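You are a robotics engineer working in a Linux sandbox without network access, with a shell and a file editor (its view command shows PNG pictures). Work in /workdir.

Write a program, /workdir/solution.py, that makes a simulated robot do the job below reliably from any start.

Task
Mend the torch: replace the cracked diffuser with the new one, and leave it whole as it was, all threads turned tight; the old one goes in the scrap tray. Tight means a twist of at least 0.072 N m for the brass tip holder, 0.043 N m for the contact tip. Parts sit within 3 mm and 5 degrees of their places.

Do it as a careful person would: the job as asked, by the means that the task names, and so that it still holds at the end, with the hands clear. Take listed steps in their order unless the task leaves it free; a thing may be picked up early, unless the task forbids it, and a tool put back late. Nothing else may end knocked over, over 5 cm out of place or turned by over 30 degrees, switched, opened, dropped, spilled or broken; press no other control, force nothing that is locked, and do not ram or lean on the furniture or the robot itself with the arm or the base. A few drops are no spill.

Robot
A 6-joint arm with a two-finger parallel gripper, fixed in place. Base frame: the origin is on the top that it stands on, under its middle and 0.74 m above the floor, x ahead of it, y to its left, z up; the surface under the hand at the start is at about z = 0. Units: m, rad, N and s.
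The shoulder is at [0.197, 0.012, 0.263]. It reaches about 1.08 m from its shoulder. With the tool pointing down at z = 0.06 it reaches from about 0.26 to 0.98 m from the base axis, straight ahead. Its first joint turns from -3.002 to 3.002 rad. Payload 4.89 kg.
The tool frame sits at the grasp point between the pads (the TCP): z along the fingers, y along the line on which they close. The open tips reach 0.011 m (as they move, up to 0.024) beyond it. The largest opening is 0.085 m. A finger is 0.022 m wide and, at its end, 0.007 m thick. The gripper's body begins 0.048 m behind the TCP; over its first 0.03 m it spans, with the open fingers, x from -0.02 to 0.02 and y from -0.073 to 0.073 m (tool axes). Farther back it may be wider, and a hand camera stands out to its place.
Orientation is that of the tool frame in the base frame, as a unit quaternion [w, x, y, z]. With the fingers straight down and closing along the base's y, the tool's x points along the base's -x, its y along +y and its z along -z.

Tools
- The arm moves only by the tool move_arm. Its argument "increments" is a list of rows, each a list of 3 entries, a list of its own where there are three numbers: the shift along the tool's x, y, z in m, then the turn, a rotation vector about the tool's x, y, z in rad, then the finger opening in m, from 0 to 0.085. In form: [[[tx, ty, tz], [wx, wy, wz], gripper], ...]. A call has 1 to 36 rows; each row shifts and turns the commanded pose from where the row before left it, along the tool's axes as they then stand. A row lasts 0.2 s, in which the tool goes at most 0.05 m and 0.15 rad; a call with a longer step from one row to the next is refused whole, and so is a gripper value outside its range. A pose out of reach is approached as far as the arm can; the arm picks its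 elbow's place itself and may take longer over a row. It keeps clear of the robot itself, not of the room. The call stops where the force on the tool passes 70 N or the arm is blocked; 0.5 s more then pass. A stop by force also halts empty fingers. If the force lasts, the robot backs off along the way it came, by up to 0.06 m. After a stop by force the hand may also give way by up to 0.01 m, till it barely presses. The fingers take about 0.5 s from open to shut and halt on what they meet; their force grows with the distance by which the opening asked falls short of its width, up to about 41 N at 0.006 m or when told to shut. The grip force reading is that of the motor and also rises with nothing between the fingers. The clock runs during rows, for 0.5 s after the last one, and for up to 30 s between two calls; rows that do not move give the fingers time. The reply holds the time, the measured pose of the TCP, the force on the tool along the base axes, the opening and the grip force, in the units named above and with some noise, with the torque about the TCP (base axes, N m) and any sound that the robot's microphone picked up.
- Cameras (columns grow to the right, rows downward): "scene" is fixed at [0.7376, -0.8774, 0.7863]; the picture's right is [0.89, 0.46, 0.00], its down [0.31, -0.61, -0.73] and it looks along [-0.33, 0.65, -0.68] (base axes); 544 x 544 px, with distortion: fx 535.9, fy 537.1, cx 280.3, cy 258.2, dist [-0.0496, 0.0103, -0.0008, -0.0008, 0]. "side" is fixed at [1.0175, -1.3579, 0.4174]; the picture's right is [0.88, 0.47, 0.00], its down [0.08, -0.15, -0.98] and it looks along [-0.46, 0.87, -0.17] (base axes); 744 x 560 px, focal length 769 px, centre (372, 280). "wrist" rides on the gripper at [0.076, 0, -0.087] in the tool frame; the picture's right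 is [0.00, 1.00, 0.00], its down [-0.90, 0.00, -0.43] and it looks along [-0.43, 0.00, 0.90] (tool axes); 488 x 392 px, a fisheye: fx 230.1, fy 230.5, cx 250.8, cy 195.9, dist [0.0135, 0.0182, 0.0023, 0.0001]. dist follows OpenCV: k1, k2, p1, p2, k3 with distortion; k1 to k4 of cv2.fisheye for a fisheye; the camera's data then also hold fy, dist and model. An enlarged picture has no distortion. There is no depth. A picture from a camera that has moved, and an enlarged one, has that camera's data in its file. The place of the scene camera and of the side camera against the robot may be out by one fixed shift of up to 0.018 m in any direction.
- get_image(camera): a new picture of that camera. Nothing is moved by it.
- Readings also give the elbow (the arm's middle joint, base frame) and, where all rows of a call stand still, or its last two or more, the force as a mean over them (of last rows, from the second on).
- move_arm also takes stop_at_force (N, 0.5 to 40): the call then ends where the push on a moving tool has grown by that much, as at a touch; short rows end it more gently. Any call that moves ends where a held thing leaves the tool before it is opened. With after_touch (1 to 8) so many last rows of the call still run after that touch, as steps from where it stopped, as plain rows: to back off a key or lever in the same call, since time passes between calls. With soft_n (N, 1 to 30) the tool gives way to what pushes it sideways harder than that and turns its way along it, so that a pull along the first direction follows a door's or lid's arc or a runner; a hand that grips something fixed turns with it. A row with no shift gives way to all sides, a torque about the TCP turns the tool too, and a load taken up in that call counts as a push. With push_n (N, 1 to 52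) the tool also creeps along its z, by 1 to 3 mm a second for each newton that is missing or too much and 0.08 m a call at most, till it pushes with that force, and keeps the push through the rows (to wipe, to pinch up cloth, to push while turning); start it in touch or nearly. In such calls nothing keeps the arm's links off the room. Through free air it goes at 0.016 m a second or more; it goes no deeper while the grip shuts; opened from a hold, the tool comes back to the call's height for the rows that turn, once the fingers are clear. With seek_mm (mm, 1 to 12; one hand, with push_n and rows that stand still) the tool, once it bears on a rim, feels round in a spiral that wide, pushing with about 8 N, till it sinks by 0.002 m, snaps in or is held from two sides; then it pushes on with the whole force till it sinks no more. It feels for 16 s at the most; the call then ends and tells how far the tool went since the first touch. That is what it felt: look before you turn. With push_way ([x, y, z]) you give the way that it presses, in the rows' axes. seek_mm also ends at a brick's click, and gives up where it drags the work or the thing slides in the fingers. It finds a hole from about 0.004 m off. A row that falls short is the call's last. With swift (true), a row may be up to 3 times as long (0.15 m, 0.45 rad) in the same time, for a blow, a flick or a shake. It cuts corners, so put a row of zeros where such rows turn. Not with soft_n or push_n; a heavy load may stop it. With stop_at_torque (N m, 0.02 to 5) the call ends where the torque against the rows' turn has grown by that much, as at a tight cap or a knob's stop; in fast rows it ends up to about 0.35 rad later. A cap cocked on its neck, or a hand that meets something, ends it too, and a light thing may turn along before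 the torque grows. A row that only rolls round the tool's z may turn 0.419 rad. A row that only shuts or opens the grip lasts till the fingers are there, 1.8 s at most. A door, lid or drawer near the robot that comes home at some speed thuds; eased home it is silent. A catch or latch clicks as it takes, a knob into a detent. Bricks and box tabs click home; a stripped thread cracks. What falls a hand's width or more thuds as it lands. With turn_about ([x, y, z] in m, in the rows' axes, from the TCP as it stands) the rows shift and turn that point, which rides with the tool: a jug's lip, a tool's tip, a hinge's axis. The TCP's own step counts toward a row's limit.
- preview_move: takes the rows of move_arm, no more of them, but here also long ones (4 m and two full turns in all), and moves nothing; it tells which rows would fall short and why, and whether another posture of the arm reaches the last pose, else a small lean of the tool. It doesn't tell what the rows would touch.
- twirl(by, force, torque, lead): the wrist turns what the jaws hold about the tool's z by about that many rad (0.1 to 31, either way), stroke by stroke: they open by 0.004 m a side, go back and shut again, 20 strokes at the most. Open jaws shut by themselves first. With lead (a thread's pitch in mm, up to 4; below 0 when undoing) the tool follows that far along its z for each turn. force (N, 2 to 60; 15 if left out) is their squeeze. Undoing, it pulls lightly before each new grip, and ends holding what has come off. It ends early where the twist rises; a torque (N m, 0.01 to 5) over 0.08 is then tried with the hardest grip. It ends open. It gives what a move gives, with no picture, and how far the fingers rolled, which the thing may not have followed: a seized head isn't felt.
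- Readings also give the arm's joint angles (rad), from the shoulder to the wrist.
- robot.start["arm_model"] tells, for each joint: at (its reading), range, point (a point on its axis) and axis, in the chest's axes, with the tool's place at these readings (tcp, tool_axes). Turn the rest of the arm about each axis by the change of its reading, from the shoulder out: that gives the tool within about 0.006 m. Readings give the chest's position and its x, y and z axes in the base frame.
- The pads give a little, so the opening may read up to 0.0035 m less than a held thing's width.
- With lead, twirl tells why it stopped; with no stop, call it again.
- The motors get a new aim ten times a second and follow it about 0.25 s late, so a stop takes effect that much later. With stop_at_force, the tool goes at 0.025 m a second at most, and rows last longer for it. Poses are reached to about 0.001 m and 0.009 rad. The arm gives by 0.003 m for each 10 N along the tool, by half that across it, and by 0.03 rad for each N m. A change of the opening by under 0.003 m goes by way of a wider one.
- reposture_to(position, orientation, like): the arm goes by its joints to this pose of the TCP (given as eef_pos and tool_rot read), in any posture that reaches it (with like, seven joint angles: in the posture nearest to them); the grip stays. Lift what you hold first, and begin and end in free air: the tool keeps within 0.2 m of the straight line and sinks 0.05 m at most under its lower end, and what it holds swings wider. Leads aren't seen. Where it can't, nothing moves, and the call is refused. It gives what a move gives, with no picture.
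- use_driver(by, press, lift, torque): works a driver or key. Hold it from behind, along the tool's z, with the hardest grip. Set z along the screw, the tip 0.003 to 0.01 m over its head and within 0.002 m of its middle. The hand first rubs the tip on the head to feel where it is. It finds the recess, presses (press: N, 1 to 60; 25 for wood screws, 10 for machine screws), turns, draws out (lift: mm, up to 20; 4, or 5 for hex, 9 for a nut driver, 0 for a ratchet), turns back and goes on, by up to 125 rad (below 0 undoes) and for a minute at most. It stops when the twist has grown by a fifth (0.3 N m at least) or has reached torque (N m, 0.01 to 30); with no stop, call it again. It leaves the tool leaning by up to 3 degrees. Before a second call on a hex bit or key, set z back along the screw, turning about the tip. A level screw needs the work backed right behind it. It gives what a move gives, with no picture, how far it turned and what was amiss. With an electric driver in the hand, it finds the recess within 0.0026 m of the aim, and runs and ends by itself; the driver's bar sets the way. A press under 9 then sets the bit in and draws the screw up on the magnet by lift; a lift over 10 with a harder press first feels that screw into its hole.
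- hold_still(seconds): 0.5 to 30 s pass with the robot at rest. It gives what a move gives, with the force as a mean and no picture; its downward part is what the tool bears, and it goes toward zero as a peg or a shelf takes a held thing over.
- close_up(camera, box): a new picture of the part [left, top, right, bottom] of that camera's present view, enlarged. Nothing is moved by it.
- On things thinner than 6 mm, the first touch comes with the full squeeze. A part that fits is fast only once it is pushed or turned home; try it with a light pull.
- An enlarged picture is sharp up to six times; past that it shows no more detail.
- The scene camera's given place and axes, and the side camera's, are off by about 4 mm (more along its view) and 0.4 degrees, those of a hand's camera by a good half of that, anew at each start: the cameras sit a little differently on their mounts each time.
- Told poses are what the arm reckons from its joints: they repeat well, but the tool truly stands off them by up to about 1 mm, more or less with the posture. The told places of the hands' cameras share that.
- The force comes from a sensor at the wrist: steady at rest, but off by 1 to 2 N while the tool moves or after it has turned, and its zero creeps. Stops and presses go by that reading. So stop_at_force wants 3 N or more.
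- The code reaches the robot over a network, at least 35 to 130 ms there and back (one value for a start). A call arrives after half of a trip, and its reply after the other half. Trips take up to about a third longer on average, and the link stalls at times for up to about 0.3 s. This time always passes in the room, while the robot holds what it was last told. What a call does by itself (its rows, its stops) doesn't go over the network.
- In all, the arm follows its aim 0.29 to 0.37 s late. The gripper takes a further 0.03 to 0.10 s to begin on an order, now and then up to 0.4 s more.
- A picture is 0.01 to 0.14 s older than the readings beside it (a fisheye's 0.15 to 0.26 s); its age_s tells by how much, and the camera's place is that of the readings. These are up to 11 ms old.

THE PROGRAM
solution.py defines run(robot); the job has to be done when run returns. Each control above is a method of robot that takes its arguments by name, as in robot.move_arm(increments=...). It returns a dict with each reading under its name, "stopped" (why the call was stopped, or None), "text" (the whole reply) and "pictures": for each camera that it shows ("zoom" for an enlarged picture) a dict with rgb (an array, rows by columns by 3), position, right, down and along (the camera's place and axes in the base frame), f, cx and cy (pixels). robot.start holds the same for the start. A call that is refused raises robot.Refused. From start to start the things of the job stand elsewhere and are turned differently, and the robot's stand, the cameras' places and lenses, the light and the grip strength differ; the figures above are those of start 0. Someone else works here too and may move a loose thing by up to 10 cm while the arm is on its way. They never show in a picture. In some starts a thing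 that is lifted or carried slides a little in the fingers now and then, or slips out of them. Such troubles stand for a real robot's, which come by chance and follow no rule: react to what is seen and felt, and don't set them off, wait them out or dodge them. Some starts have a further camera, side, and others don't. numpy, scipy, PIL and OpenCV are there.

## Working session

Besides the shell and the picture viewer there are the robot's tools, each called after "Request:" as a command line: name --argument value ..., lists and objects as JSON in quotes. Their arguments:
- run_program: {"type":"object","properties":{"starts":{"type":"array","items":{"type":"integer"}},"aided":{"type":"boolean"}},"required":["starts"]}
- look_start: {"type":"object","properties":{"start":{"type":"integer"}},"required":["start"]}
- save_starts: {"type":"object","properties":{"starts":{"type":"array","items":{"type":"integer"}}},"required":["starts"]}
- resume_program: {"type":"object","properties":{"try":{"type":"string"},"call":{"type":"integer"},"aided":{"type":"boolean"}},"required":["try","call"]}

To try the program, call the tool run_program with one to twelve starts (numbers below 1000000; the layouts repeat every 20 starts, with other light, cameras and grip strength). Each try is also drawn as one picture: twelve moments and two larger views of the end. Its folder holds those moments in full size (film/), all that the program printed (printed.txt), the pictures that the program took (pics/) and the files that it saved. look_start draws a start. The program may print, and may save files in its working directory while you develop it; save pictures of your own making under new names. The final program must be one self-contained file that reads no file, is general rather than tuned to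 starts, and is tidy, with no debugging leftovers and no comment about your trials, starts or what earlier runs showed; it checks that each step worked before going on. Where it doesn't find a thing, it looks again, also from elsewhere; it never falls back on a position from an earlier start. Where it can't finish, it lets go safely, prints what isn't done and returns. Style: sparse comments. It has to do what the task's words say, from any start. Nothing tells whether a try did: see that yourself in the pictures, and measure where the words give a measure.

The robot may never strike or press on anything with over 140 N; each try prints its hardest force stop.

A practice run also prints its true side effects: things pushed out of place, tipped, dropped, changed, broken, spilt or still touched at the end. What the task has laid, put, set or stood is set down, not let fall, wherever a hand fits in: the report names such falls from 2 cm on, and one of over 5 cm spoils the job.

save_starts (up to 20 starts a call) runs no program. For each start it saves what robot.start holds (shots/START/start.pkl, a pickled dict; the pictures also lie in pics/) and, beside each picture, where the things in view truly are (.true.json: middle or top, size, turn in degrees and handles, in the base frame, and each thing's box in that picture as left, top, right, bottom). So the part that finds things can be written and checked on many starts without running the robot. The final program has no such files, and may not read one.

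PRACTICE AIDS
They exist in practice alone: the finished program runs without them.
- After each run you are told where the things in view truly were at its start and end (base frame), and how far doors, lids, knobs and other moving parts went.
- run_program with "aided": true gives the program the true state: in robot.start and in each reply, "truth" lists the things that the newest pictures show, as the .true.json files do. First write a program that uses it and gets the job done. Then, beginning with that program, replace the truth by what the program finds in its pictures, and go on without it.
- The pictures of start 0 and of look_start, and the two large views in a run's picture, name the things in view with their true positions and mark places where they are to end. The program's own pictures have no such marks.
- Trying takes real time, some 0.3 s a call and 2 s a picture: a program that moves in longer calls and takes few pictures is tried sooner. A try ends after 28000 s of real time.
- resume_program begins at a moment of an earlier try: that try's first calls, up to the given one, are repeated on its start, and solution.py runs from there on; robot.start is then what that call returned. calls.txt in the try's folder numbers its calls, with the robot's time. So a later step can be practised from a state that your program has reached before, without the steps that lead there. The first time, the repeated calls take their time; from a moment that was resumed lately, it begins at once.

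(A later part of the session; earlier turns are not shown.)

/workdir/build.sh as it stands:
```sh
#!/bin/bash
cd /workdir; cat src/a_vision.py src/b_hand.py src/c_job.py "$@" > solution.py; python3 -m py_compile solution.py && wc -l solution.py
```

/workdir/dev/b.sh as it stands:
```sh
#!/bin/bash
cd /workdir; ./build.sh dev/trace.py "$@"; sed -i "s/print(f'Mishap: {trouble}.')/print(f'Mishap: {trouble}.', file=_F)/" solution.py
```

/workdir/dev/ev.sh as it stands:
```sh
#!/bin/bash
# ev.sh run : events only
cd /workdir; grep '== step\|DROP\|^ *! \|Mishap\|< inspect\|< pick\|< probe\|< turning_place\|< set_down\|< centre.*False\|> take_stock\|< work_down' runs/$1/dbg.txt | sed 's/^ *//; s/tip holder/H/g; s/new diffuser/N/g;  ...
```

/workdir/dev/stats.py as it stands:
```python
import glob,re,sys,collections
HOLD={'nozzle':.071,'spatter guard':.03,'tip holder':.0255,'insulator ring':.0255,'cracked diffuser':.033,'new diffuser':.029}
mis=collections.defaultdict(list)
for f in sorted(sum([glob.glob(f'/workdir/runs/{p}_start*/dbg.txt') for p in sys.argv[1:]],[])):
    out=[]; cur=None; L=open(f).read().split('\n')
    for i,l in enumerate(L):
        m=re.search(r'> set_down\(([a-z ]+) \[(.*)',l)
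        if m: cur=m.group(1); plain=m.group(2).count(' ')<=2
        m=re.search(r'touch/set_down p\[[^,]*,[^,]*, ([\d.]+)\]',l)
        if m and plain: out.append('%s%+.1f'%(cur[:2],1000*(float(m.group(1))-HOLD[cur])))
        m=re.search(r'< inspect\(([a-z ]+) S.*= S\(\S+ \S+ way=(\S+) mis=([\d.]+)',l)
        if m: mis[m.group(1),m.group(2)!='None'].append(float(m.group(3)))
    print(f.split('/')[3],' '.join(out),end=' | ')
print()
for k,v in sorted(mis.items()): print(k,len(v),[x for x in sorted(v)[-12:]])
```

```bash
cd /workdir; for d in runs/0*_start*/; do echo -n "$(basename $d | sed 's/.*start//'):"; grep -h '< find_axis' $d/dbg.txt 2>/dev/null | sed 's/.*(\[\(.*\)\] \[.*/\1/' | head -1; done | grep ', ' | sort -n -u | tr '\n' ';'
```

```text
0:0:0:0:0:0:0:0:0:0:0:0:0:1:10:11:12:2:3:4:5:6:7:8:9:1:11:14:16:17:2:3:5:6:8:0:0:0.485, -0.256;1:0.378, -0.427;2:0.379, -0.357;3:0.341, -0.393;4:0.482, -0.322;5:0.409, -0.394;6:0.448, -0.359;7:0.413, -0.252;8:0.572, 0.166;9:0.483, -0.321;10:0.414, -0.392;11:0.412, -0.393;12:0.377, -0.43;13:0.449, -0.292;14:0.449, -0.359;15:0.516, -0.286;16:0.453, -0.359;17:0.413, -0.32;18:0.446, -0.359;19:0.378, -0.427;20:0.484, -0.25;21:0.378, -0.426;22:0.376, -0.359;23:0.343, -0.391;24:0.481, -0.322;25:0.414, -0.393;26:0.45, -0.355;27:0.416, -0.253;28:0.573, 0.165;29:0.481, -0.324;30:0.411, -0.392;31:0.411, -0.396;32:0.376, -0.427;33:0.45, -0.285;34:0.448, -0.361;35:0.519, -0.286;36:0.448, -0.356;37:0.414, -0.321;38:0.45, -0.356;39:0.378, -0.431;40:0.488, -0.251;41:0.376, -0.429;42:0.379, -0.356;43:0.342, -0.394;44:0.483, -0.319;45:0.413, -0.392;48:0.57, 0.168;
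```

Request:
run_program --starts '[8,15,3]'

```text
start 8: the program ran to its end; ended at 40 s after 30 calls; force stops 0; side effects: none; picture: runs/041_start8/film.png
truly, at the start (base frame, m): diffuser middle [0.614, 0.285, 0.01], turned 87.0 degrees; spatter guard middle [0.57, 0.165, 0.146], turned 0.0 degrees; contact tip middle [0.57, 0.165, 0.164], turned 0.0 degrees; copper nozzle middle [0.57, 0.165, 0.135], turned 0.0 degrees; scrap top [0.806, 0.105, 0.004], turned -118.0 degrees
truly, at the end (base frame, m): diffuser middle [0.614, 0.285, 0.01], turned 87.0 degrees; spatter guard middle [0.57, 0.165, 0.146], turned 0.0 degrees; contact tip middle [0.57, 0.165, 0.164], turned 0.0 degrees; copper nozzle middle [0.57, 0.165, 0.135], turned 0.0 degrees; scrap top [0.806, 0.105, 0.004], turned -118.0 degrees; scrap tray middle [0.806, 0.105, 0.014], turned -118.0 degrees; leaflet middle [0.46, 0.505, 0.133], turned 16.0 degrees
The torch is mended.

start 15: the program ran to its end; ended at 36 s after 30 calls; force stops 0; side effects: none; picture: runs/041_start15/film.png
truly, at the start (base frame, m): diffuser middle [0.627, -0.33, 0.01], turned -57.0 degrees; spatter guard middle [0.52, -0.286, 0.146], turned -45.0 degrees; contact tip middle [0.52, -0.286, 0.164], turned -45.0 degrees; copper nozzle middle [0.52, -0.286, 0.135], turned -45.0 degrees; scrap top [0.546, -0.433, 0.004], turned -108.0 degrees; leaflet middle [0.79, -0.134, 0.133], turned -36.0 degrees
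truly, at the end (base frame, m): diffuser middle [0.627, -0.33, 0.01], turned -57.0 degrees; spatter guard middle [0.52, -0.286, 0.146], turned -45.0 degrees; contact tip middle [0.52, -0.286, 0.164], turned -45.0 degrees; copper nozzle middle [0.52, -0.286, 0.135], turned -45.0 degrees; scrap top [0.546, -0.433, 0.004], turned -108.0 degrees; scrap tray middle [0.546, -0.433, 0.014], turned -108.0 degrees; leaflet middle [0.79, -0.134, 0.133], turned -36.0 degrees
The torch is mended.

start 3: the program ran to its end; ended at 38 s after 30 calls; force stops 0; side effects: none; picture: runs/041_start3/film.png
truly, at the start (base frame, m): diffuser middle [0.464, -0.622, 0.01], turned 0.0 degrees; spatter guard middle [0.343, -0.392, 0.146], turned -45.0 degrees; contact tip middle [0.343, -0.392, 0.164], turned -45.0 degrees; copper nozzle middle [0.343, -0.392, 0.135], turned -45.0 degrees; scrap top [0.462, -0.397, 0.004], turned 9.0 degrees; leaflet middle [0.62, -0.129, 0.133], turned -36.0 degrees
truly, at the end (base frame, m): diffuser middle [0.464, -0.622, 0.01], turned 0.0 degrees; spatter guard middle [0.343, -0.392, 0.146], turned -45.0 degrees; contact tip middle [0.343, -0.392, 0.164], turned -45.0 degrees; copper nozzle middle [0.343, -0.392, 0.135], turned -45.0 degrees; scrap top [0.462, -0.397, 0.004], turned 9.0 degrees; scrap tray middle [0.462, -0.397, 0.014], turned 9.0 degrees
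The torch is mended.
```

```bash
cd /workdir; for s in 8 15 3; do grep -v '^ *\. ' runs/041_start$s/dbg.txt | grep 'find_torch\|find_axis\|find_mouth\|probe' | cut -c1-110; done
```

```text
> find_torch()
 < find_torch([,,]) = [[-0.25, -0.7],0.0000]
 < find_torch([,,]) = [[0.56, 0.165],0.1718]
 < find_torch([,]) = [[0.57, 0.169],0.5160]
 > find_axis([0.57, 0.169] [,])
  < find_mouth([0.57, 0.169]) = [[0.5708, 0.1664],0.9846]
  < find_mouth([0.57, 0.169]) = [[0.5708, 0.164],1.2400]
 < find_axis([0.57, 0.169] [,]) = True
 > probe(nozzle)
 < probe(nozzle) = 0.0005
> find_torch()
 < find_torch([,,]) = [[-0.25, -0.7],0.0000]
 < find_torch([,,]) = [[0.52, -0.285],0.5301]
 < find_torch([,]) = [[0.516, -0.285],0.3976]
 > find_axis([0.516, -0.285] [,])
  < find_mouth([0.516, -0.285]) = [[0.5168, -0.2848],1.0922]
  < find_mouth([0.516, -0.285]) = [[0.523, -0.2868],1.2921]
 < find_axis([0.516, -0.285] [,]) = True
 > probe(nozzle)
 < probe(nozzle) = 0.0005
> find_torch()
 < find_torch([,,]) = [[-0.25, -0.7],0.0000]
 < find_torch([,,]) = [[0.345, -0.39],0.6796]
 < find_torch([,]) = [[0.343, -0.392],0.3763]
 > find_axis([0.343, -0.392] [,])
  < find_mouth([0.343, -0.392]) = [[0.3424, -0.3914],0.8810]
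  < find_mouth([0.343, -0.392]) = [[0.3434, -0.3922],1.2327]
 < find_axis([0.343, -0.392] [,]) = True
 > probe(nozzle)
 < probe(nozzle) = 0.0004
```

```bash
cd /workdir; dev/b.sh
```

```text
1377 solution.py
```

Request:
run_program --starts '[47,49,50,51,52,53,54,55,56,57,58,59]'

```text
start 47: the program ran to its end; ended at 869 s after 685 calls; force stops 0; side effects: none; picture: runs/042_start47/film.png
truly, at the start (base frame, m): diffuser middle [0.414, -0.392, 0.01], turned -99.0 degrees; contact tip middle [0.414, -0.251, 0.164], turned -45.0 degrees; copper nozzle middle [0.414, -0.251, 0.135], turned -45.0 degrees; scrap top [0.547, -0.289, 0.004], turned -41.0 degrees
truly, at the end (base frame, m): diffuser middle [0.414, -0.251, 0.115], turned -103.0 degrees; spatter guard middle [0.414, -0.251, 0.146], turned -39.0 degrees; contact tip middle [0.414, -0.251, 0.164], turned 47.0 degrees; copper nozzle middle [0.414, -0.251, 0.135], turned -154.0 degrees; cracked diffuser middle [0.549, -0.286, 0.014], turned -62.0 degrees; scrap top [0.547, -0.289, 0.004], turned -41.0 degrees; scrap tray middle [0.547, -0.289, 0.014], turned -41.0 degrees; leaflet middle [0.614, 0.001, 0.133], turned -34.0 degrees
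The torch is mended.

start 49: the program ran to its end; ended at 579 s after 416 calls; force stops 0; side effects: none; picture: runs/042_start49/film.png
truly, at the start (base frame, m): diffuser middle [0.6, -0.359, 0.01], turned 86.0 degrees; spatter guard middle [0.484, -0.322, 0.146], turned -45.0 degrees; contact tip middle [0.484, -0.322, 0.164], turned -45.0 degrees; copper nozzle middle [0.484, -0.322, 0.135], turned -45.0 degrees; scrap top [0.546, -0.532, 0.004], turned 56.0 degrees; leaflet middle [0.799, -0.188, 0.133], turned -50.0 degrees
truly, at the end (base frame, m): diffuser middle [0.484, -0.322, 0.115], turned 86.0 degrees; contact tip middle [0.484, -0.322, 0.164], turned -134.0 degrees; copper nozzle middle [0.484, -0.322, 0.135], turned -150.0 degrees; cracked diffuser middle [0.547, -0.529, 0.014], turned -38.0 degrees; scrap top [0.546, -0.532, 0.004], turned 56.0 degrees; scrap tray middle [0.546, -0.532, 0.014], turned 56.0 degrees
The torch is mended.

start 50: the program ran to its end; ended at 612 s after 436 calls; force stops 0; side effects: none; picture: runs/042_start50/film.png
truly, at the start (base frame, m): diffuser middle [0.45, -0.502, 0.01], turned -13.0 degrees; spatter guard middle [0.414, -0.392, 0.146], turned -45.0 degrees; contact tip middle [0.414, -0.392, 0.164], turned -45.0 degrees; copper nozzle middle [0.414, -0.392, 0.135], turned -45.0 degrees; scrap top [0.548, -0.414, 0.004], turned -37.0 degrees
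truly, at the end (base frame, m): diffuser middle [0.414, -0.392, 0.115], turned -13.0 degrees; spatter guard middle [0.414, -0.393, 0.146], turned -53.0 degrees; contact tip middle [0.414, -0.392, 0.164], turned -142.0 degrees; copper nozzle middle [0.414, -0.393, 0.135], turned -129.0 degrees; cracked diffuser middle [0.552, -0.417, 0.014], turned -3.0 degrees; scrap top [0.548, -0.414, 0.004], turned -37.0 degrees; scrap tray middle [0.548, -0.414, 0.014], turned -37.0 degrees; leaflet middle [0.724, -0.273, 0.133], turned -37.0 degrees
The torch is mended.

start 51: the program ran to its end; ended at 585 s after 403 calls; force stops 0; side effects: none; picture: runs/042_start51/film.png
truly, at the start (base frame, m): diffuser middle [0.485, -0.546, 0.01], turned 135.0 degrees; spatter guard middle [0.414, -0.392, 0.146], turned -45.0 degrees; contact tip middle [0.414, -0.392, 0.164], turned -45.0 degrees; copper nozzle middle [0.414, -0.392, 0.135], turned -45.0 degrees; scrap top [0.466, -0.325, 0.004], turned 146.0 degrees
truly, at the end (base frame, m): diffuser middle [0.414, -0.393, 0.115], turned 135.0 degrees; spatter guard middle [0.414, -0.393, 0.146], turned -35.0 degrees; contact tip middle [0.414, -0.392, 0.164], turned -24.0 degrees; copper nozzle middle [0.414, -0.393, 0.135], turned -144.0 degrees; cracked diffuser middle [0.468, -0.323, 0.014], turned -124.0 degrees; scrap top [0.466, -0.325, 0.004], turned 146.0 degrees; scrap tray middle [0.466, -0.325, 0.014], turned 146.0 degrees; leaflet middle [0.543, -0.099, 0.133], turned -48.0 degrees
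The torch is mended.

start 52: the program ran to its end; ended at 572 s after 408 calls; force stops 0; side effects: none; picture: runs/042_start52/film.png
truly, at the start (base frame, m): diffuser middle [0.38, -0.658, 0.01], turned -124.0 degrees; copper nozzle middle [0.378, -0.428, 0.135], turned -45.0 degrees; scrap top [0.485, -0.604, 0.004], turned 37.0 degrees
truly, at the end (base frame, m): diffuser middle [0.378, -0.428, 0.115], turned -120.0 degrees; contact tip middle [0.378, -0.428, 0.164], turned -147.0 degrees; copper nozzle middle [0.378, -0.428, 0.135], turned -151.0 degrees; cracked diffuser middle [0.49, -0.605, 0.014], turned -90.0 degrees; scrap top [0.485, -0.604, 0.004], turned 37.0 degrees; scrap tray middle [0.485, -0.604, 0.014], turned 37.0 degrees
The torch is mended.

start 53: the program ran to its end; ended at 651 s after 455 calls; force stops 0; side effects: none; picture: runs/042_start53/film.png
truly, at the start (base frame, m): diffuser middle [0.342, -0.344, 0.01], turned -155.0 degrees; spatter guard middle [0.449, -0.286, 0.146], turned -45.0 degrees; contact tip middle [0.449, -0.286, 0.164], turned -45.0 degrees; copper nozzle middle [0.449, -0.286, 0.135], turned -45.0 degrees; scrap top [0.577, -0.324, 0.004], turned -31.0 degrees; leaflet middle [0.657, -0.051, 0.133], turned -54.0 degrees; scrap tray middle [0.577, -0.324, 0.014], turned -31.0 degrees
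truly, at the end (base frame, m): diffuser middle [0.449, -0.287, 0.115], turned -143.0 degrees; contact tip middle [0.449, -0.286, 0.164], turned -46.0 degrees; copper nozzle middle [0.449, -0.287, 0.135], turned -67.0 degrees; cracked diffuser middle [0.577, -0.322, 0.014], turned -35.0 degrees; scrap top [0.577, -0.324, 0.004], turned -31.0 degrees; scrap tray middle [0.577, -0.324, 0.014], turned -31.0 degrees; leaflet middle [0.657, -0.051, 0.133], turned -54.0 degrees
The torch is mended.

start 54: the program ran to its end; ended at 685 s after 466 calls; force stops 0; side effects: none; picture: runs/042_start54/film.png
truly, at the start (base frame, m): diffuser middle [0.563, -0.363, 0.01], turned 168.0 degrees; contact tip middle [0.449, -0.357, 0.164], turned -45.0 degrees; copper nozzle middle [0.449, -0.357, 0.135], turned -45.0 degrees; scrap top [0.629, -0.46, 0.004], turned -45.0 degrees
truly, at the end (base frame, m): diffuser middle [0.449, -0.357, 0.115], turned 70.0 degrees; contact tip middle [0.449, -0.357, 0.164], turned -139.0 degrees; copper nozzle middle [0.449, -0.358, 0.135], turned -152.0 degrees; cracked diffuser middle [0.632, -0.46, 0.014], turned 17.0 degrees; scrap top [0.629, -0.46, 0.004], turned -45.0 degrees; scrap tray middle [0.629, -0.46, 0.014], turned -45.0 degrees; leaflet middle [0.638, -0.21, 0.133], turned -50.0 degrees
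The torch is mended.

start 55: the program ran to its end; ended at 583 s after 412 calls; force stops 0; side effects: none; picture: runs/042_start55/film.png
truly, at the start (base frame, m): diffuser middle [0.627, -0.33, 0.01], turned -57.0 degrees; contact tip middle [0.52, -0.286, 0.164], turned -45.0 degrees; copper nozzle middle [0.52, -0.286, 0.135], turned -45.0 degrees; scrap top [0.546, -0.433, 0.004], turned -108.0 degrees
truly, at the end (base frame, m): diffuser middle [0.52, -0.286, 0.115], turned -56.0 degrees; spatter guard middle [0.52, -0.287, 0.146], turned -12.0 degrees; contact tip middle [0.52, -0.286, 0.164], turned -126.0 degrees; copper nozzle middle [0.52, -0.287, 0.136], turned -142.0 degrees; cracked diffuser middle [0.546, -0.433, 0.014], turned -113.0 degrees; scrap top [0.546, -0.433, 0.004], turned -108.0 degrees; scrap tray middle [0.546, -0.433, 0.014], turned -108.0 degrees
The torch is mended.

start 56: the program ran to its end; ended at 664 s after 485 calls; force stops 0; side effects: none; picture: runs/042_start56/film.png
truly, at the start (base frame, m): diffuser middle [0.635, -0.535, 0.01], turned -77.0 degrees; contact tip middle [0.449, -0.357, 0.164], turned -45.0 degrees; copper nozzle middle [0.449, -0.357, 0.135], turned -45.0 degrees; scrap top [0.54, -0.438, 0.004], turned 128.0 degrees; leaflet middle [0.781, -0.206, 0.133], turned -64.0 degrees
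truly, at the end (base frame, m): diffuser middle [0.449, -0.357, 0.115], turned -73.0 degrees; spatter guard middle [0.449, -0.357, 0.146], turned -36.0 degrees; contact tip middle [0.449, -0.357, 0.164], turned 163.0 degrees; copper nozzle middle [0.449, -0.358, 0.135], turned -151.0 degrees; cracked diffuser middle [0.54, -0.437, 0.014], turned -100.0 degrees; scrap top [0.54, -0.438, 0.004], turned 128.0 degrees; scrap tray middle [0.54, -0.438, 0.014], turned 128.0 degrees; leaflet middle [0.781, -0.206, 0.133], turned -64.0 degrees
The torch is mended.

start 57: the program ran to its end; ended at 737 s after 501 calls; force stops 0; side effects: none; picture: runs/042_start57/film.png
truly, at the start (base frame, m): diffuser middle [0.362, -0.23, 0.01], turned 65.0 degrees; spatter guard middle [0.414, -0.322, 0.146], turned -45.0 degrees; contact tip middle [0.414, -0.322, 0.164], turned -45.0 degrees; copper nozzle middle [0.414, -0.322, 0.135], turned -45.0 degrees; scrap top [0.581, -0.471, 0.004], turned 38.0 degrees
truly, at the end (base frame, m): diffuser middle [0.414, -0.322, 0.115], turned 65.0 degrees; contact tip middle [0.414, -0.322, 0.164], turned -137.0 degrees; copper nozzle middle [0.414, -0.322, 0.135], turned 93.0 degrees; cracked diffuser middle [0.585, -0.472, 0.014], turned -56.0 degrees; scrap top [0.581, -0.471, 0.004], turned 38.0 degrees; scrap tray middle [0.581, -0.471, 0.014], turned 38.0 degrees
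The torch is mended.

start 58: the program ran to its end; ended at 572 s after 424 calls; force stops 0; side effects: none; picture: runs/042_start58/film.png
truly, at the start (base frame, m): diffuser middle [0.506, -0.493, 0.01], turned -155.0 degrees; spatter guard middle [0.449, -0.357, 0.146], turned -45.0 degrees; contact tip middle [0.449, -0.357, 0.164], turned -45.0 degrees; copper nozzle middle [0.449, -0.357, 0.135], turned -45.0 degrees; scrap top [0.629, -0.46, 0.004], turned -45.0 degrees; leaflet middle [0.582, -0.054, 0.133], turned -47.0 degrees; scrap tray middle [0.629, -0.46, 0.014], turned -45.0 degrees
truly, at the end (base frame, m): diffuser middle [0.449, -0.357, 0.115], turned -154.0 degrees; contact tip middle [0.449, -0.357, 0.164], turned -80.0 degrees; copper nozzle middle [0.449, -0.358, 0.135], turned -144.0 degrees; cracked diffuser middle [0.629, -0.459, 0.014], turned -25.0 degrees; scrap top [0.629, -0.46, 0.004], turned -45.0 degrees; scrap tray middle [0.629, -0.46, 0.014], turned -45.0 degrees
The torch is mended.

start 59: the program ran to its end; ended at 643 s after 439 calls; force stops 0; side effects: none; picture: runs/042_start59/film.png
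truly, at the start (base frame, m): diffuser middle [0.527, -0.449, 0.01], turned -104.0 degrees; copper nozzle middle [0.378, -0.428, 0.135], turned -45.0 degrees; scrap top [0.392, -0.594, 0.004], turned 0.0 degrees; scrap tray middle [0.392, -0.594, 0.014], turned 0.0 degrees
truly, at the end (base frame, m): diffuser middle [0.378, -0.428, 0.115], turned -107.0 degrees; spatter guard middle [0.378, -0.428, 0.146], turned -31.0 degrees; contact tip middle [0.378, -0.428, 0.164], turned -29.0 degrees; copper nozzle middle [0.378, -0.428, 0.135], turned -150.0 degrees; cracked diffuser middle [0.39, -0.593, 0.014], turned -138.0 degrees; scrap top [0.392, -0.594, 0.004], turned 0.0 degrees; scrap tray middle [0.392, -0.594, 0.014], turned 0.0 degrees
The torch is mended.
```

```bash
cd /workdir; for d in runs/042_start*; do echo "$(basename $d): $(grep -c Mishap $d/dbg.txt) $(grep Mishap $d/dbg.txt | sed 's/Mishap: the //' | tr '\n' ' ')"; done; python3 dev/stats.py 042 | tail -12; grep -B22 '< tighten(' runs/042_start49/dbg.txt | cut -c1-150
```

```text
042_start47: 0 
042_start49: 0 
042_start50: 1 nozzle slipped out. 
042_start51: 0 
042_start52: 0 
042_start53: 1 tip holder slipped out. 
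042_start54: 0 
042_start55: 0 
042_start56: 0 
042_start57: 1 nozzle slipped out. 
042_start58: 0 
042_start59: 1 nozzle slipped out. 
042_start47 no+0.2 sp+0.1 ti+0.5 in-0.2 cr+0.5 | 042_start49 no+0.1 sp-0.3 ti+0.5 in-0.7 cr-0.2 | 042_start50 no+0.2 sp+0.6 ti+0.9 in-0.4 cr+0.5 | 042_start51 no+0.0 sp+0.1 ti+0.3 in+0.2 cr-0.5 | 042_start52 no+0.3 sp+0.4 ti+0.7 in+0.9 cr+0.7 | 042_start53 no+0.3 sp+0.2 ti+0.2 in-0.2 cr-0.8 | 042_start54 no+0.3 sp+0.0 ti+0.9 in+0.3 cr+0.4 ne-0.3 | 042_start55 no+1.0 sp-1.7 ti+1.3 in+0.9 cr+0.4 | 042_start56 no+0.7 sp+0.8 ti+0.6 in+0.7 cr+0.3 | 042_start57 no+0.3 sp+0.0 ti+0.1 in+0.5 cr-0.1 | 042_start58 no+0.6 sp+0.5 ti+1.5 in+0.4 cr-0.2 | 042_start59 no+0.4 sp+0.0 ti+0.4 in+0.4 cr+0.5 | 
('cracked diffuser', False) 12 [0.14, 0.14, 0.18, 0.2, 0.24, 0.24, 0.25, 0.25, 0.27, 0.4, 0.4, 0.41]
('insulator ring', False) 12 [0.11, 0.18, 0.2, 0.2, 0.22, 0.23, 0.24, 0.26, 0.27, 0.3, 0.31, 0.32]
('new diffuser', False) 13 [0.17, 0.23, 0.23, 0.26, 0.26, 0.3, 0.32, 0.33, 0.34, 0.35, 0.37, 0.39]
('nozzle', False) 15 [0.54, 0.56, 0.58, 0.6, 0.64, 0.65, 0.67, 0.68, 0.76, 0.8, 0.92, 2.34]
('nozzle', True) 2 [0.43, 0.56]
('spatter guard', False) 12 [0.15, 0.15, 0.17, 0.22, 0.3, 0.31, 0.38, 0.41, 0.43, 0.45, 0.48, 0.5]
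('tip holder', False) 13 [0.28, 0.3, 0.32, 0.33, 0.35, 0.38, 0.39, 0.43, 0.47, 0.64, 1.69, 1.71]
   . #303 t440 set_fingers/grasp p[0.4843, -0.3225, 0.1601] q6 -2.50 w0.0161 F[-4.5, 5.0, -2.2] Tz0.110 
   . #304 t440 screw_on/put_on p[0.4843, -0.3225, 0.1601] q6 -2.50 w0.0161 F[-5.5, 5.8, 0.5] Tz0.110 
   > turn_in()
    . #305 t442 spin/turn_in p[0.4842, -0.3225, 0.1601] q6 -2.41 w0.0161 F[0.3, 0.7, -0.2] Tz-0.100 ['stopped in row 3: the torque grew by the amount 
   < turn_in() = True
   > tighten(0.0720)
    . #306 t443 set_fingers/tighten p[0.4842, -0.3225, 0.1601] q6 -2.41 w0.0260 F[0.2, 0.2, -0.7] Tz-0.010 
    . #307 t444 mean_twist/tighten p[0.4842, -0.3225, 0.1601] q6 -2.41 w0.0260 F[0.1, 0.4, -0.9] Tz-0.010 
    . #308 t444 mean_twist/tighten p[0.4842, -0.3225, 0.1601] q6 -2.41 w0.0260 F[0.2, 0.6, -0.6] Tz0.000 
    . #309 t445 mean_twist/tighten p[0.4842, -0.3225, 0.1601] q6 -2.41 w0.0260 F[0.3, 0.6, -0.4] Tz-0.010 
    . #310 t446 set_fingers/regrip p[0.4842, -0.3225, 0.1601] q6 -2.41 w0.0260 F[0.2, 0.8, -0.4] Tz-0.010 
    . #311 t447 set_fingers/grasp p[0.4842, -0.3226, 0.1601] q6 -2.41 w0.0161 F[0.5, 0.3, 0.0] Tz-0.010 
    . #312 t448 spin/tighten p[0.4842, -0.3225, 0.1601] q6 -2.39 w0.0161 F[0.7, -0.1, 0.3] Tz0.100 
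    . #313 t449 spin/tighten p[0.4842, -0.3225, 0.1601] q6 -2.36 w0.0161 F[0.4, 0.2, -0.3] Tz0.100 
    . #314 t450 spin/tighten p[0.4842, -0.3225, 0.1601] q6 -2.33 w0.0161 F[0.3, 0.0, -0.6] Tz0.100 
    . #315 t451 spin/tighten p[0.4841, -0.3225, 0.1601] q6 -2.29 w0.0161 F[0.7, 0.3, 0.5] Tz0.130 
    . #316 t452 spin/tighten p[0.4841, -0.3225, 0.1601] q6 -2.27 w0.0161 F[0.5, 0.6, 0.5] Tz0.140 
    . #317 t453 spin/tighten p[0.4841, -0.3225, 0.1601] q6 -2.24 w0.0161 F[1.0, 1.2, 0.4] Tz0.160 
    . #318 t454 set_fingers/tighten p[0.4841, -0.3225, 0.1601] q6 -2.24 w0.0260 F[0.8, 0.6, 0.0] Tz-0.010 
    . #319 t455 mean_twist/tighten p[0.4841, -0.3225, 0.1601] q6 -2.24 w0.0260 F[0.7, 0.5, -0.2] Tz-0.010 
    . #320 t456 mean_twist/tighten p[0.4841, -0.3225, 0.1601] q6 -2.24 w0.0260 F[0.8, 0.4, 0.1] Tz-0.010 
    . #321 t457 mean_twist/tighten p[0.4841, -0.3225, 0.1601] q6 -2.24 w0.0260 F[0.7, 0.7, -0.1] Tz-0.010 
   < tighten(0.0720) = True
--
   . #327 t464 touch/probe p[0.484, -0.3221, 0.2037] q6 -2.20 w0.0000 F[0.6, -0.1, 2.0] Tz0.010 ['stopped in row 1: the force on the tool changed by a
   . #328 t465 probe/put_on p[0.4839, -0.3221, 0.2097] q6 -2.20 w0.0000 F[1.0, 0.0, 0.9] Tz0.000 
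  < probe(tip holder) = -0.0001
== step 10 after call 328
> tighten_tip()
 . #329 t466 set_fingers/tighten_tip p[0.4839, -0.322, 0.2096] q6 -2.20 w0.0260 F[1.0, 0.0, 0.4] Tz0.000 
 . #330 t467 travel/over_torch p[0.4839, -0.322, 0.2097] q6 -2.20 w0.0260 F[0.8, 0.0, 0.6] Tz0.000 
 . #331 t468 realign/travel p[0.4839, -0.322, 0.2097] q6 -2.20 w0.0260 F[0.7, 0.0, 0.5] Tz0.000 
 . #332 t469 travel/over_torch p[0.4841, -0.3221, 0.183] q6 -2.20 w0.0260 F[0.5, -0.2, 1.0] Tz0.000 
 > tighten(0.0430 [0.0080,0.0125])
  . #333 t470 set_fingers/tighten p[0.4841, -0.3221, 0.1831] q6 -2.20 w0.0260 F[0.6, -0.2, 1.1] Tz0.010 
  . #334 t470 mean_twist/tighten p[0.4841, -0.3221, 0.1831] q6 -2.20 w0.0260 F[0.5, -0.2, 1.1] Tz0.000 
  . #335 t471 mean_twist/tighten p[0.4841, -0.3221, 0.1831] q6 -2.20 w0.0260 F[0.8, -0.4, 1.2] Tz0.010 
  . #336 t472 mean_twist/tighten p[0.4841, -0.3221, 0.1831] q6 -2.20 w0.0260 F[0.8, -0.3, 1.3] Tz0.000 
  . #337 t473 set_fingers/regrip p[0.4841, -0.3221, 0.1831] q6 -2.20 w0.0260 F[0.7, -0.2, 1.3] Tz0.000 
  . #338 t474 set_fingers/grasp p[0.4842, -0.3221, 0.1832] q6 -2.20 w0.0103 F[1.1, -0.5, 1.3] Tz0.010 
  . #339 t475 spin/tighten p[0.4842, -0.3221, 0.1832] q6 -2.17 w0.0103 F[0.2, 0.4, 1.5] Tz0.090 
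  . #340 t476 spin/tighten p[0.4841, -0.3222, 0.1832] q6 -2.15 w0.0103 F[0.7, 2.7, 1.6] Tz0.100 
  . #341 t477 set_fingers/tighten p[0.4842, -0.3222, 0.1831] q6 -2.14 w0.0260 F[0.8, -0.1, 1.3] Tz0.010 
  . #342 t478 mean_twist/tighten p[0.4842, -0.3222, 0.1832] q6 -2.14 w0.0260 F[0.8, 0.1, 1.1] Tz0.010 
  . #343 t479 mean_twist/tighten p[0.4842, -0.3222, 0.1831] q6 -2.14 w0.0260 F[0.9, 0.0, 1.5] Tz0.010 
  . #344 t480 mean_twist/tighten p[0.4842, -0.3222, 0.1831] q6 -2.14 w0.0260 F[0.8, -0.3, 1.6] Tz0.020 
 < tighten(0.0430 [0.0080,0.0125]) = True
```

```bash
cd /workdir; dev/ev.sh 042_start47 130; diff <(cat src/a_vision.py src/b_hand.py src/c_job.py) solution.py | head -8
```

```text
== step 0 after call 0
> take_stock([,])
== step 1 after call 16
< probe(Z) = -0.0001
== step 2 after call 21
< set_down(Z [0.2762, -0.2684] 0.0710) = True
== step 3 after call 34
< set_down(G [0.3962, -0.1124] 0.0300) = True
== step 4 after call 47
< set_down(H [0.4982, -0.3764] 0.0255) = True
== step 5 after call 119
< set_down(R [0.3302, -0.3854] 0.0255) = True
== step 6 after call 133
< set_down(O [0.5492, -0.2864] 0.0330) = True
== step 7 after call 149
< inspect(N S(0.4145 -0.3889 5.2 1.75)) = S(0.4141 -0.3915 None 0.23)
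< pick(N [0.4141, -0.3915, 0.029] -0.5724) = True
< work_down(N 0.1339 arr) = -0.0002
< probe(N) = 0.0001
== step 8 after call 180
< inspect(R S(0.3302 -0.3854 None 0.00)) = S(0.3304 -0.3856 None 0.22)
< pick(R [0.3304, -0.3856, 0.0255] -0.4681) = True
< work_down(R 0.1504 arr) = 0.0001
< probe(R) = 0.0000
== step 9 after call 210
< inspect(H S(0.4982 -0.3764 None 0.00)) = S(0.4989 -0.3764 None 0.30)
< pick(H [0.4989, -0.3764, 0.0255] -2.1130) = True
< probe(H) = -0.0004
== step 10 after call 577
== step 11 after call 594
< inspect(G S(0.3962 -0.1124 None 0.00)) = S(0.3962 -0.1114 None 0.15)
< pick(G [0.3962, -0.1114, 0.03] -0.7085) = True
< work_down(G 0.1629 arr) = 0.0029
< probe(G) = -0.0001
== step 12 after call 639
< inspect(Z S(0.2762 -0.2684 None 0.00)) = S(0.2761 -0.2675 None 0.67)
< pick(Z [0.2761, -0.2675, 0.071] -1.2920) = True
< work_down(Z 0.1699 arr) = 0.0002
< probe(Z) = 0.0000
== step 13 after call 674
< inspect(O S(0.5482 -0.2874 None 0.00)) = S(0.5505 -0.2873 None 0.18)
1240c1240
<                 print(f'Mishap: {trouble}.')
---
>                 print(f'Mishap: {trouble}.', file=_F)
1256c1256
<                 print(f'Mishap: {trouble}.')
---
>                 print(f'Mishap: {trouble}.', file=_F)
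```

```bash
cd /workdir; sed -n '/== step 9/,/== step 10/p' runs/042_start47/dbg.txt | grep -v 'set_fingers/regrip\|spin/regrip\|mean_twist' | cut -c1-125 | sed 's/^ *//; s/stopped in row//' | sed -n '20,150p'
```

```text
. #220 t319 touch/pick p[0.4991, -0.3761, 0.026] q6 1.17 w0.0395 F[0.4, 0.2, 1.0] Tz0.020 
. #221 t320 set_fingers/grasp p[0.4992, -0.3761, 0.0262] q6 1.17 w0.0160 F[0.0, 0.0, 1.4] Tz0.010 
< pick(tip holder [0.4989, -0.3764, 0.0255] -2.1130) = True
> centre(tip holder)
. #222 t321 set_fingers/centre p[0.4992, -0.3761, 0.0261] q6 1.17 w0.0312 F[-0.2, 0.1, 0.8] Tz0.010 
. #223 t323 spin/centre p[0.4992, -0.376, 0.026] q6 -0.40 w0.0312 F[-0.1, 5.0, -2.3] Tz-0.120 
. #224 t324 set_fingers/grasp p[0.4992, -0.3761, 0.026] q6 -0.40 w0.0185 F[0.3, 4.7, -2.4] Tz-0.110 
. #225 t325 set_fingers/centre p[0.4992, -0.376, 0.0259] q6 -0.40 w0.0312 F[-0.5, 3.9, -1.7] Tz-0.110 
. #226 t327 spin/centre p[0.499, -0.3762, 0.026] q6 1.17 w0.0312 F[0.5, -0.2, 0.6] Tz-0.020 
. #227 t328 set_fingers/grasp p[0.499, -0.3762, 0.0259] q6 1.17 w0.0160 F[0.0, 0.0, 0.6] Tz-0.010 
< centre(tip holder) = True
. #228 t330 travel/over_torch p[0.4989, -0.3764, 0.1846] q6 1.17 w0.0160 F[0.0, 0.7, -0.5] Tz-0.020 
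. #229 t332 spin/travel p[0.499, -0.3764, 0.1843] q6 -2.51 w0.0160 F[-1.7, 11.4, -8.4] Tz-0.290 
. #230 t334 travel/over_torch p[0.4139, -0.25, 0.1849] q6 -2.49 w0.0160 F[-1.0, 10.7, -7.0] Tz-0.300 
. #231 t335 realign/travel p[0.4141, -0.2503, 0.1848] q6 -2.49 w0.0160 F[-1.4, 10.6, -7.8] Tz-0.300 
. #232 t336 put_on/persist p[0.4141, -0.2503, 0.1762] q6 -2.49 w0.0160 F[-0.6, 11.8, -7.5] Tz-0.280 
> screw_on()
> start_thread()
. #233 t337 start_thread/screw_on p[0.4141, -0.2503, 0.1763] q6 -2.49 w0.0160 F[-0.6, 12.0, -7.5] Tz-0.290 
. #234 t338 touch/start_thread p[0.4135, -0.2501, 0.1635] q6 -2.49 w0.0160 F[-1.4, 0.2, 1.0] Tz-0.010 [' 1:
. #235 t340 start_thread/screw_on p[0.4136, -0.2501, 0.1635] q6 -2.49 w0.0160 F[-5.0, -0.1, 3.6] Tz0.010 
> turn_in()
. #236 t342 spin/turn_in p[0.4137, -0.2502, 0.1633] q6 -1.45 w0.0160 F[-0.3, -3.4, 5.3] Tz0.090 
. #237 t345 spin/turn_in p[0.4137, -0.2504, 0.1631] q6 -0.41 w0.0160 F[0.1, -3.2, 3.2] Tz0.100 [' 7: the t
< turn_in() = True
. #238 t346 start_thread/screw_on p[0.4137, -0.2504, 0.1631] q6 -0.41 w0.0160 F[0.2, -3.2, 3.2] Tz0.110 
> is_fast()
. #239 t347 is_fast/start_thread p[0.4137, -0.2505, 0.1631] q6 -0.41 w0.0160 F[0.0, 0.2, -0.3] Tz-0.010 ['
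. #240 t348 is_fast/start_thread p[0.4137, -0.2504, 0.1631] q6 -0.41 w0.0160 F[0.2, 0.3, 0.3] Tz0.000 
< is_fast() = True
. #242 t350 regrip/screw_on p[0.4138, -0.2504, 0.1609] q6 -0.41 w0.0260 F[0.4, 0.4, -0.1] Tz0.000 
. #243 t351 set_fingers/grasp p[0.4139, -0.2504, 0.1606] q6 -0.41 w0.0160 F[0.4, -0.2, 0.4] Tz0.000 
> find_flats()
. #246 t355 regrip/screw_on p[0.4139, -0.2505, 0.1604] q6 -2.51 w0.0260 F[-0.8, 6.7, -5.0] Tz-0.180 
. #247 t356 set_fingers/grasp p[0.4136, -0.2505, 0.1604] q6 -2.51 w0.0160 F[-2.2, 6.5, -5.0] Tz-0.180 
. #248 t357 screw_on/put_on p[0.4137, -0.2505, 0.1604] q6 -2.51 w0.0160 F[-5.1, 6.2, -2.1] Tz-0.180 
> turn_in()
. #249 t360 spin/turn_in p[0.4134, -0.2505, 0.1602] q6 -1.46 w0.0160 F[-5.2, -3.3, 6.2] Tz0.080 
. #250 t362 spin/turn_in p[0.4133, -0.2502, 0.16] q6 -0.50 w0.0160 F[-0.1, -3.2, 2.3] Tz0.090 [' 7: the tor
< turn_in() = True
> tighten(0.0720)
. #251 t364 set_fingers/tighten p[0.4133, -0.2502, 0.1599] q6 -0.50 w0.0260 F[0.7, -3.4, 1.9] Tz0.100 
. #256 t368 set_fingers/grasp p[0.4133, -0.2502, 0.16] q6 -0.50 w0.0160 F[0.1, -3.5, 2.3] Tz0.100 
. #257 t369 spin/tighten p[0.4133, -0.2502, 0.16] q6 -0.48 w0.0160 F[0.5, -4.0, 1.8] Tz0.110 
. #258 t370 spin/tighten p[0.4133, -0.2502, 0.16] q6 -0.45 w0.0160 F[0.5, -3.5, 3.1] Tz0.120 
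. #259 t371 spin/tighten p[0.4133, -0.2502, 0.16] q6 -0.41 w0.0160 F[0.4, -3.8, 2.3] Tz0.140 
. #260 t372 spin/tighten p[0.4133, -0.2502, 0.16] q6 -0.38 w0.0160 F[0.6, -4.1, 2.1] Tz0.130 
. #261 t373 spin/tighten p[0.4133, -0.2502, 0.16] q6 -0.35 w0.0160 F[1.0, -3.9, 2.5] Tz0.130 
. #262 t374 spin/tighten p[0.4133, -0.2502, 0.16] q6 -0.33 w0.0160 F[0.7, -4.2, 2.4] Tz0.110 
. #263 t375 spin/tighten p[0.4133, -0.2502, 0.16] q6 -0.29 w0.0160 F[1.0, -3.9, 2.9] Tz0.130 
. #264 t376 spin/tighten p[0.4133, -0.2502, 0.16] q6 -0.26 w0.0160 F[1.5, -4.3, 2.6] Tz0.140 
. #265 t377 spin/tighten p[0.4133, -0.2502, 0.16] q6 -0.23 w0.0160 F[1.2, -4.5, 2.9] Tz0.130 
. #266 t378 spin/tighten p[0.4133, -0.2502, 0.16] q6 -0.20 w0.0160 F[0.8, -4.5, 2.9] Tz0.150 
. #267 t379 spin/tighten p[0.4133, -0.2502, 0.16] q6 -0.17 w0.0160 F[0.8, -4.6, 2.5] Tz0.150 
. #268 t380 spin/tighten p[0.4134, -0.2502, 0.16] q6 -0.14 w0.0160 F[0.8, -4.7, 2.7] Tz0.150 
. #269 t381 spin/tighten p[0.4134, -0.2501, 0.1599] q6 -0.12 w0.0160 F[0.9, -4.9, 3.1] Tz0.160 
. #270 t382 spin/tighten p[0.4134, -0.2501, 0.1599] q6 -0.09 w0.0160 F[1.1, -4.2, 2.8] Tz0.170 
. #271 t382 spin/tighten p[0.4134, -0.2501, 0.1599] q6 -0.05 w0.0160 F[0.6, -5.0, 3.2] Tz0.150 
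. #272 t383 spin/tighten p[0.4134, -0.2501, 0.1599] q6 -0.02 w0.0160 F[0.3, -5.2, 3.1] Tz0.170 
. #273 t385 set_fingers/tighten p[0.4134, -0.2501, 0.1599] q6 -0.02 w0.0260 F[0.6, -4.5, 2.9] Tz0.150 
< tighten(0.0720) = False
. #279 t391 regrip/screw_on p[0.4144, -0.2501, 0.1608] q6 -2.11 w0.0260 F[-0.4, 2.1, -1.5] Tz-0.030 
. #280 t392 set_fingers/grasp p[0.4139, -0.2498, 0.1607] q6 -2.11 w0.0160 F[-2.4, 3.2, -1.8] Tz-0.050 
. #281 t393 screw_on/put_on p[0.4139, -0.2499, 0.1606] q6 -2.11 w0.0160 F[-1.9, 5.9, 1.5] Tz-0.050 
> turn_in()
. #282 t397 spin/turn_in p[0.4141, -0.2502, 0.1604] q6 -1.07 w0.0160 F[-0.5, -2.7, 5.8] Tz0.090 
. #283 t400 spin/turn_in p[0.4138, -0.2507, 0.1603] q6 -0.02 w0.0160 F[0.9, -3.7, 3.4] Tz0.090 [' 7: the to
< turn_in() = True
> tighten(0.0720)
. #284 t402 set_fingers/tighten p[0.4138, -0.2507, 0.1603] q6 -0.02 w0.0260 F[1.4, -3.1, 3.1] Tz0.100 
. #289 t406 set_fingers/grasp p[0.4138, -0.2507, 0.1604] q6 -0.02 w0.0160 F[1.3, -3.4, 3.5] Tz0.090 
. #290 t407 spin/tighten p[0.4138, -0.2507, 0.1604] q6 0.00 w0.0160 F[1.4, -3.7, 3.0] Tz0.100 
. #291 t408 spin/tighten p[0.4138, -0.2507, 0.1604] q6 0.03 w0.0160 F[0.7, -3.7, 2.9] Tz0.100 
. #292 t409 spin/tighten p[0.4137, -0.2507, 0.1604] q6 0.06 w0.0160 F[0.4, -3.7, 2.9] Tz0.120 
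. #293 t410 spin/tighten p[0.4137, -0.2507, 0.1604] q6 0.09 w0.0160 F[0.8, -3.9, 2.9] Tz0.100 
. #294 t411 spin/tighten p[0.4137, -0.2507, 0.1603] q6 0.12 w0.0160 F[1.0, -3.5, 2.9] Tz0.120 
. #295 t412 spin/tighten p[0.4137, -0.2507, 0.1603] q6 0.15 w0.0160 F[0.5, -3.8, 3.1] Tz0.130 
. #296 t413 spin/tighten p[0.4137, -0.2507, 0.1603] q6 0.18 w0.0160 F[0.8, -3.7, 3.1] Tz0.120 
. #297 t414 spin/tighten p[0.4137, -0.2507, 0.1603] q6 0.21 w0.0160 F[0.8, -4.7, 3.3] Tz0.120 
. #298 t415 spin/tighten p[0.4136, -0.2507, 0.1603] q6 0.24 w0.0160 F[0.9, -4.6, 3.3] Tz0.110 
. #299 t416 spin/tighten p[0.4136, -0.2507, 0.1603] q6 0.28 w0.0160 F[1.2, -4.2, 3.6] Tz0.110 
. #300 t417 spin/tighten p[0.4136, -0.2508, 0.1603] q6 0.30 w0.0160 F[1.2, -3.7, 3.7] Tz0.130 
. #301 t418 spin/tighten p[0.4136, -0.2508, 0.1603] q6 0.33 w0.0160 F[0.4, -4.6, 3.3] Tz0.130 
. #302 t419 spin/tighten p[0.4136, -0.2508, 0.1603] q6 0.36 w0.0160 F[1.0, -4.5, 3.9] Tz0.140 
. #303 t420 spin/tighten p[0.4136, -0.2508, 0.1603] q6 0.39 w0.0160 F[1.1, -4.8, 3.2] Tz0.150 
. #304 t421 spin/tighten p[0.4135, -0.2508, 0.1603] q6 0.42 w0.0160 F[0.7, -4.6, 3.5] Tz0.140 
. #305 t422 spin/tighten p[0.4135, -0.2508, 0.1603] q6 0.45 w0.0160 F[1.0, -4.6, 3.3] Tz0.160 
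. #306 t423 set_fingers/tighten p[0.4135, -0.2508, 0.1602] q6 0.45 w0.0260 F[0.8, -4.6, 3.4] Tz0.130 
< tighten(0.0720) = False
. #312 t430 regrip/screw_on p[0.4143, -0.2508, 0.1598] q6 -2.68 w0.0260 F[-0.2, 4.8, -3.5] Tz-0.140 
. #313 t431 set_fingers/grasp p[0.4136, -0.2507, 0.1608] q6 -2.68 w0.0160 F[-2.7, 4.7, -2.9] Tz-0.140 
. #314 t432 screw_on/put_on p[0.4136, -0.2507, 0.1608] q6 -2.68 w0.0160 F[-3.7, 5.0, -0.5] Tz-0.130 
> turn_in()
. #315 t435 spin/turn_in p[0.4134, -0.2506, 0.1606] q6 -1.64 w0.0160 F[-4.4, -2.5, 5.1] Tz0.080 
. #316 t437 spin/turn_in p[0.4133, -0.2503, 0.1604] q6 -0.59 w0.0160 F[-4.3, -0.6, 5.7] Tz0.110 
. #317 t440 spin/turn_in p[0.4138, -0.2499, 0.1602] q6 0.46 w0.0160 F[-4.3, 0.3, 6.4] Tz0.090 
. #318 t443 spin/turn_in p[0.4141, -0.25, 0.16] q6 1.50 w0.0160 F[-1.6, 1.8, 4.3] Tz0.080 
< turn_in() = False
. #321 t449 regrip/screw_on p[0.4142, -0.2505, 0.1606] q6 -2.69 w0.0260 F[-1.8, 9.8, -7.9] Tz-0.280 
. #322 t450 set_fingers/grasp p[0.4138, -0.2506, 0.1607] q6 -2.69 w0.0160 F[-4.0, 9.3, -6.9] Tz-0.270 
. #323 t451 screw_on/put_on p[0.4138, -0.2506, 0.1607] q6 -2.68 w0.0160 F[-6.5, 9.3, -4.3] Tz-0.260 
> turn_in()
. #324 t454 spin/turn_in p[0.4134, -0.2505, 0.1605] q6 -1.64 w0.0160 F[-4.2, -2.3, 5.5] Tz0.080 
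. #325 t457 spin/turn_in p[0.4134, -0.2502, 0.1602] q6 -0.59 w0.0160 F[-0.1, -3.8, 2.5] Tz0.090 [' 7: the t
< turn_in() = True
> tighten(0.0720)
. #326 t458 set_fingers/tighten p[0.4134, -0.2502, 0.1602] q6 -0.59 w0.0260 F[0.3, -4.2, 2.5] Tz0.090 
. #331 t463 set_fingers/grasp p[0.4134, -0.2502, 0.1603] q6 -0.59 w0.0160 F[0.4, -3.7, 2.8] Tz0.100 
. #332 t464 spin/tighten p[0.4134, -0.2502, 0.1603] q6 -0.57 w0.0160 F[0.5, -4.4, 2.9] Tz0.120 
. #333 t465 spin/tighten p[0.4134, -0.2502, 0.1603] q6 -0.54 w0.0160 F[0.3, -4.4, 3.0] Tz0.120 
. #334 t466 spin/tighten p[0.4134, -0.2502, 0.1603] q6 -0.51 w0.0160 F[0.6, -4.7, 4.1] Tz0.120 
. #335 t467 spin/tighten p[0.4134, -0.2502, 0.1602] q6 -0.48 w0.0160 F[0.5, -4.4, 3.1] Tz0.110 
. #336 t468 spin/tighten p[0.4134, -0.2502, 0.1602] q6 -0.45 w0.0160 F[0.5, -4.9, 3.2] Tz0.100 
. #337 t469 spin/tighten p[0.4134, -0.2502, 0.1602] q6 -0.42 w0.0160 F[0.7, -4.6, 2.7] Tz0.130 
. #338 t470 spin/tighten p[0.4134, -0.2502, 0.1602] q6 -0.39 w0.0160 F[0.9, -4.0, 3.4] Tz0.140 
. #339 t470 spin/tighten p[0.4134, -0.2502, 0.1602] q6 -0.36 w0.0160 F[0.7, -4.8, 3.3] Tz0.150 
. #340 t471 spin/tighten p[0.4134, -0.2502, 0.1602] q6 -0.33 w0.0160 F[1.5, -4.7, 3.4] Tz0.150 
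. #341 t472 spin/tighten p[0.4134, -0.2502, 0.1602] q6 -0.30 w0.0160 F[0.8, -4.2, 3.6] Tz0.150 
. #342 t473 spin/tighten p[0.4134, -0.2502, 0.1602] q6 -0.27 w0.0160 F[1.1, -5.0, 3.0] Tz0.130 
. #343 t474 spin/tighten p[0.4134, -0.2502, 0.1602] q6 -0.24 w0.0160 F[0.7, -5.1, 3.2] Tz0.140 
. #344 t475 spin/tighten p[0.4134, -0.2502, 0.1602] q6 -0.21 w0.0160 F[1.1, -5.2, 3.7] Tz0.140 
. #345 t476 spin/tighten p[0.4134, -0.2501, 0.1602] q6 -0.18 w0.0160 F[0.7, -5.2, 4.2] Tz0.140 
. #346 t477 spin/tighten p[0.4134, -0.2501, 0.1602] q6 -0.15 w0.0160 F[0.6, -5.5, 4.0] Tz0.150 
. #347 t478 spin/tighten p[0.4134, -0.2501, 0.1602] q6 -0.12 w0.0160 F[0.7, -5.4, 3.7] Tz0.160 
. #348 t480 set_fingers/tighten p[0.4134, -0.2501, 0.1601] q6 -0.12 w0.0260 F[0.6, -6.0, 3.8] Tz0.150 
< tighten(0.0720) = False
. #354 t486 regrip/screw_on p[0.4148, -0.2509, 0.1608] q6 -2.21 w0.0260 F[-1.1, 2.1, -1.2] Tz-0.060 
. #355 t487 set_fingers/grasp p[0.4137, -0.2498, 0.1606] q6 -2.21 w0.0160 F[-1.6, 5.0, 0.2] Tz-0.040 
. #356 t488 screw_on/put_on p[0.4137, -0.2499, 0.1606] q6 -2.21 w0.0160 F[-1.5, 5.5, 3.2] Tz-0.030 
> turn_in()
. #357 t491 spin/turn_in p[0.4139, -0.2502, 0.1604] q6 -1.19 w0.0160 F[0.6, -3.7, 2.7] Tz0.080 [' 7: the to
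```

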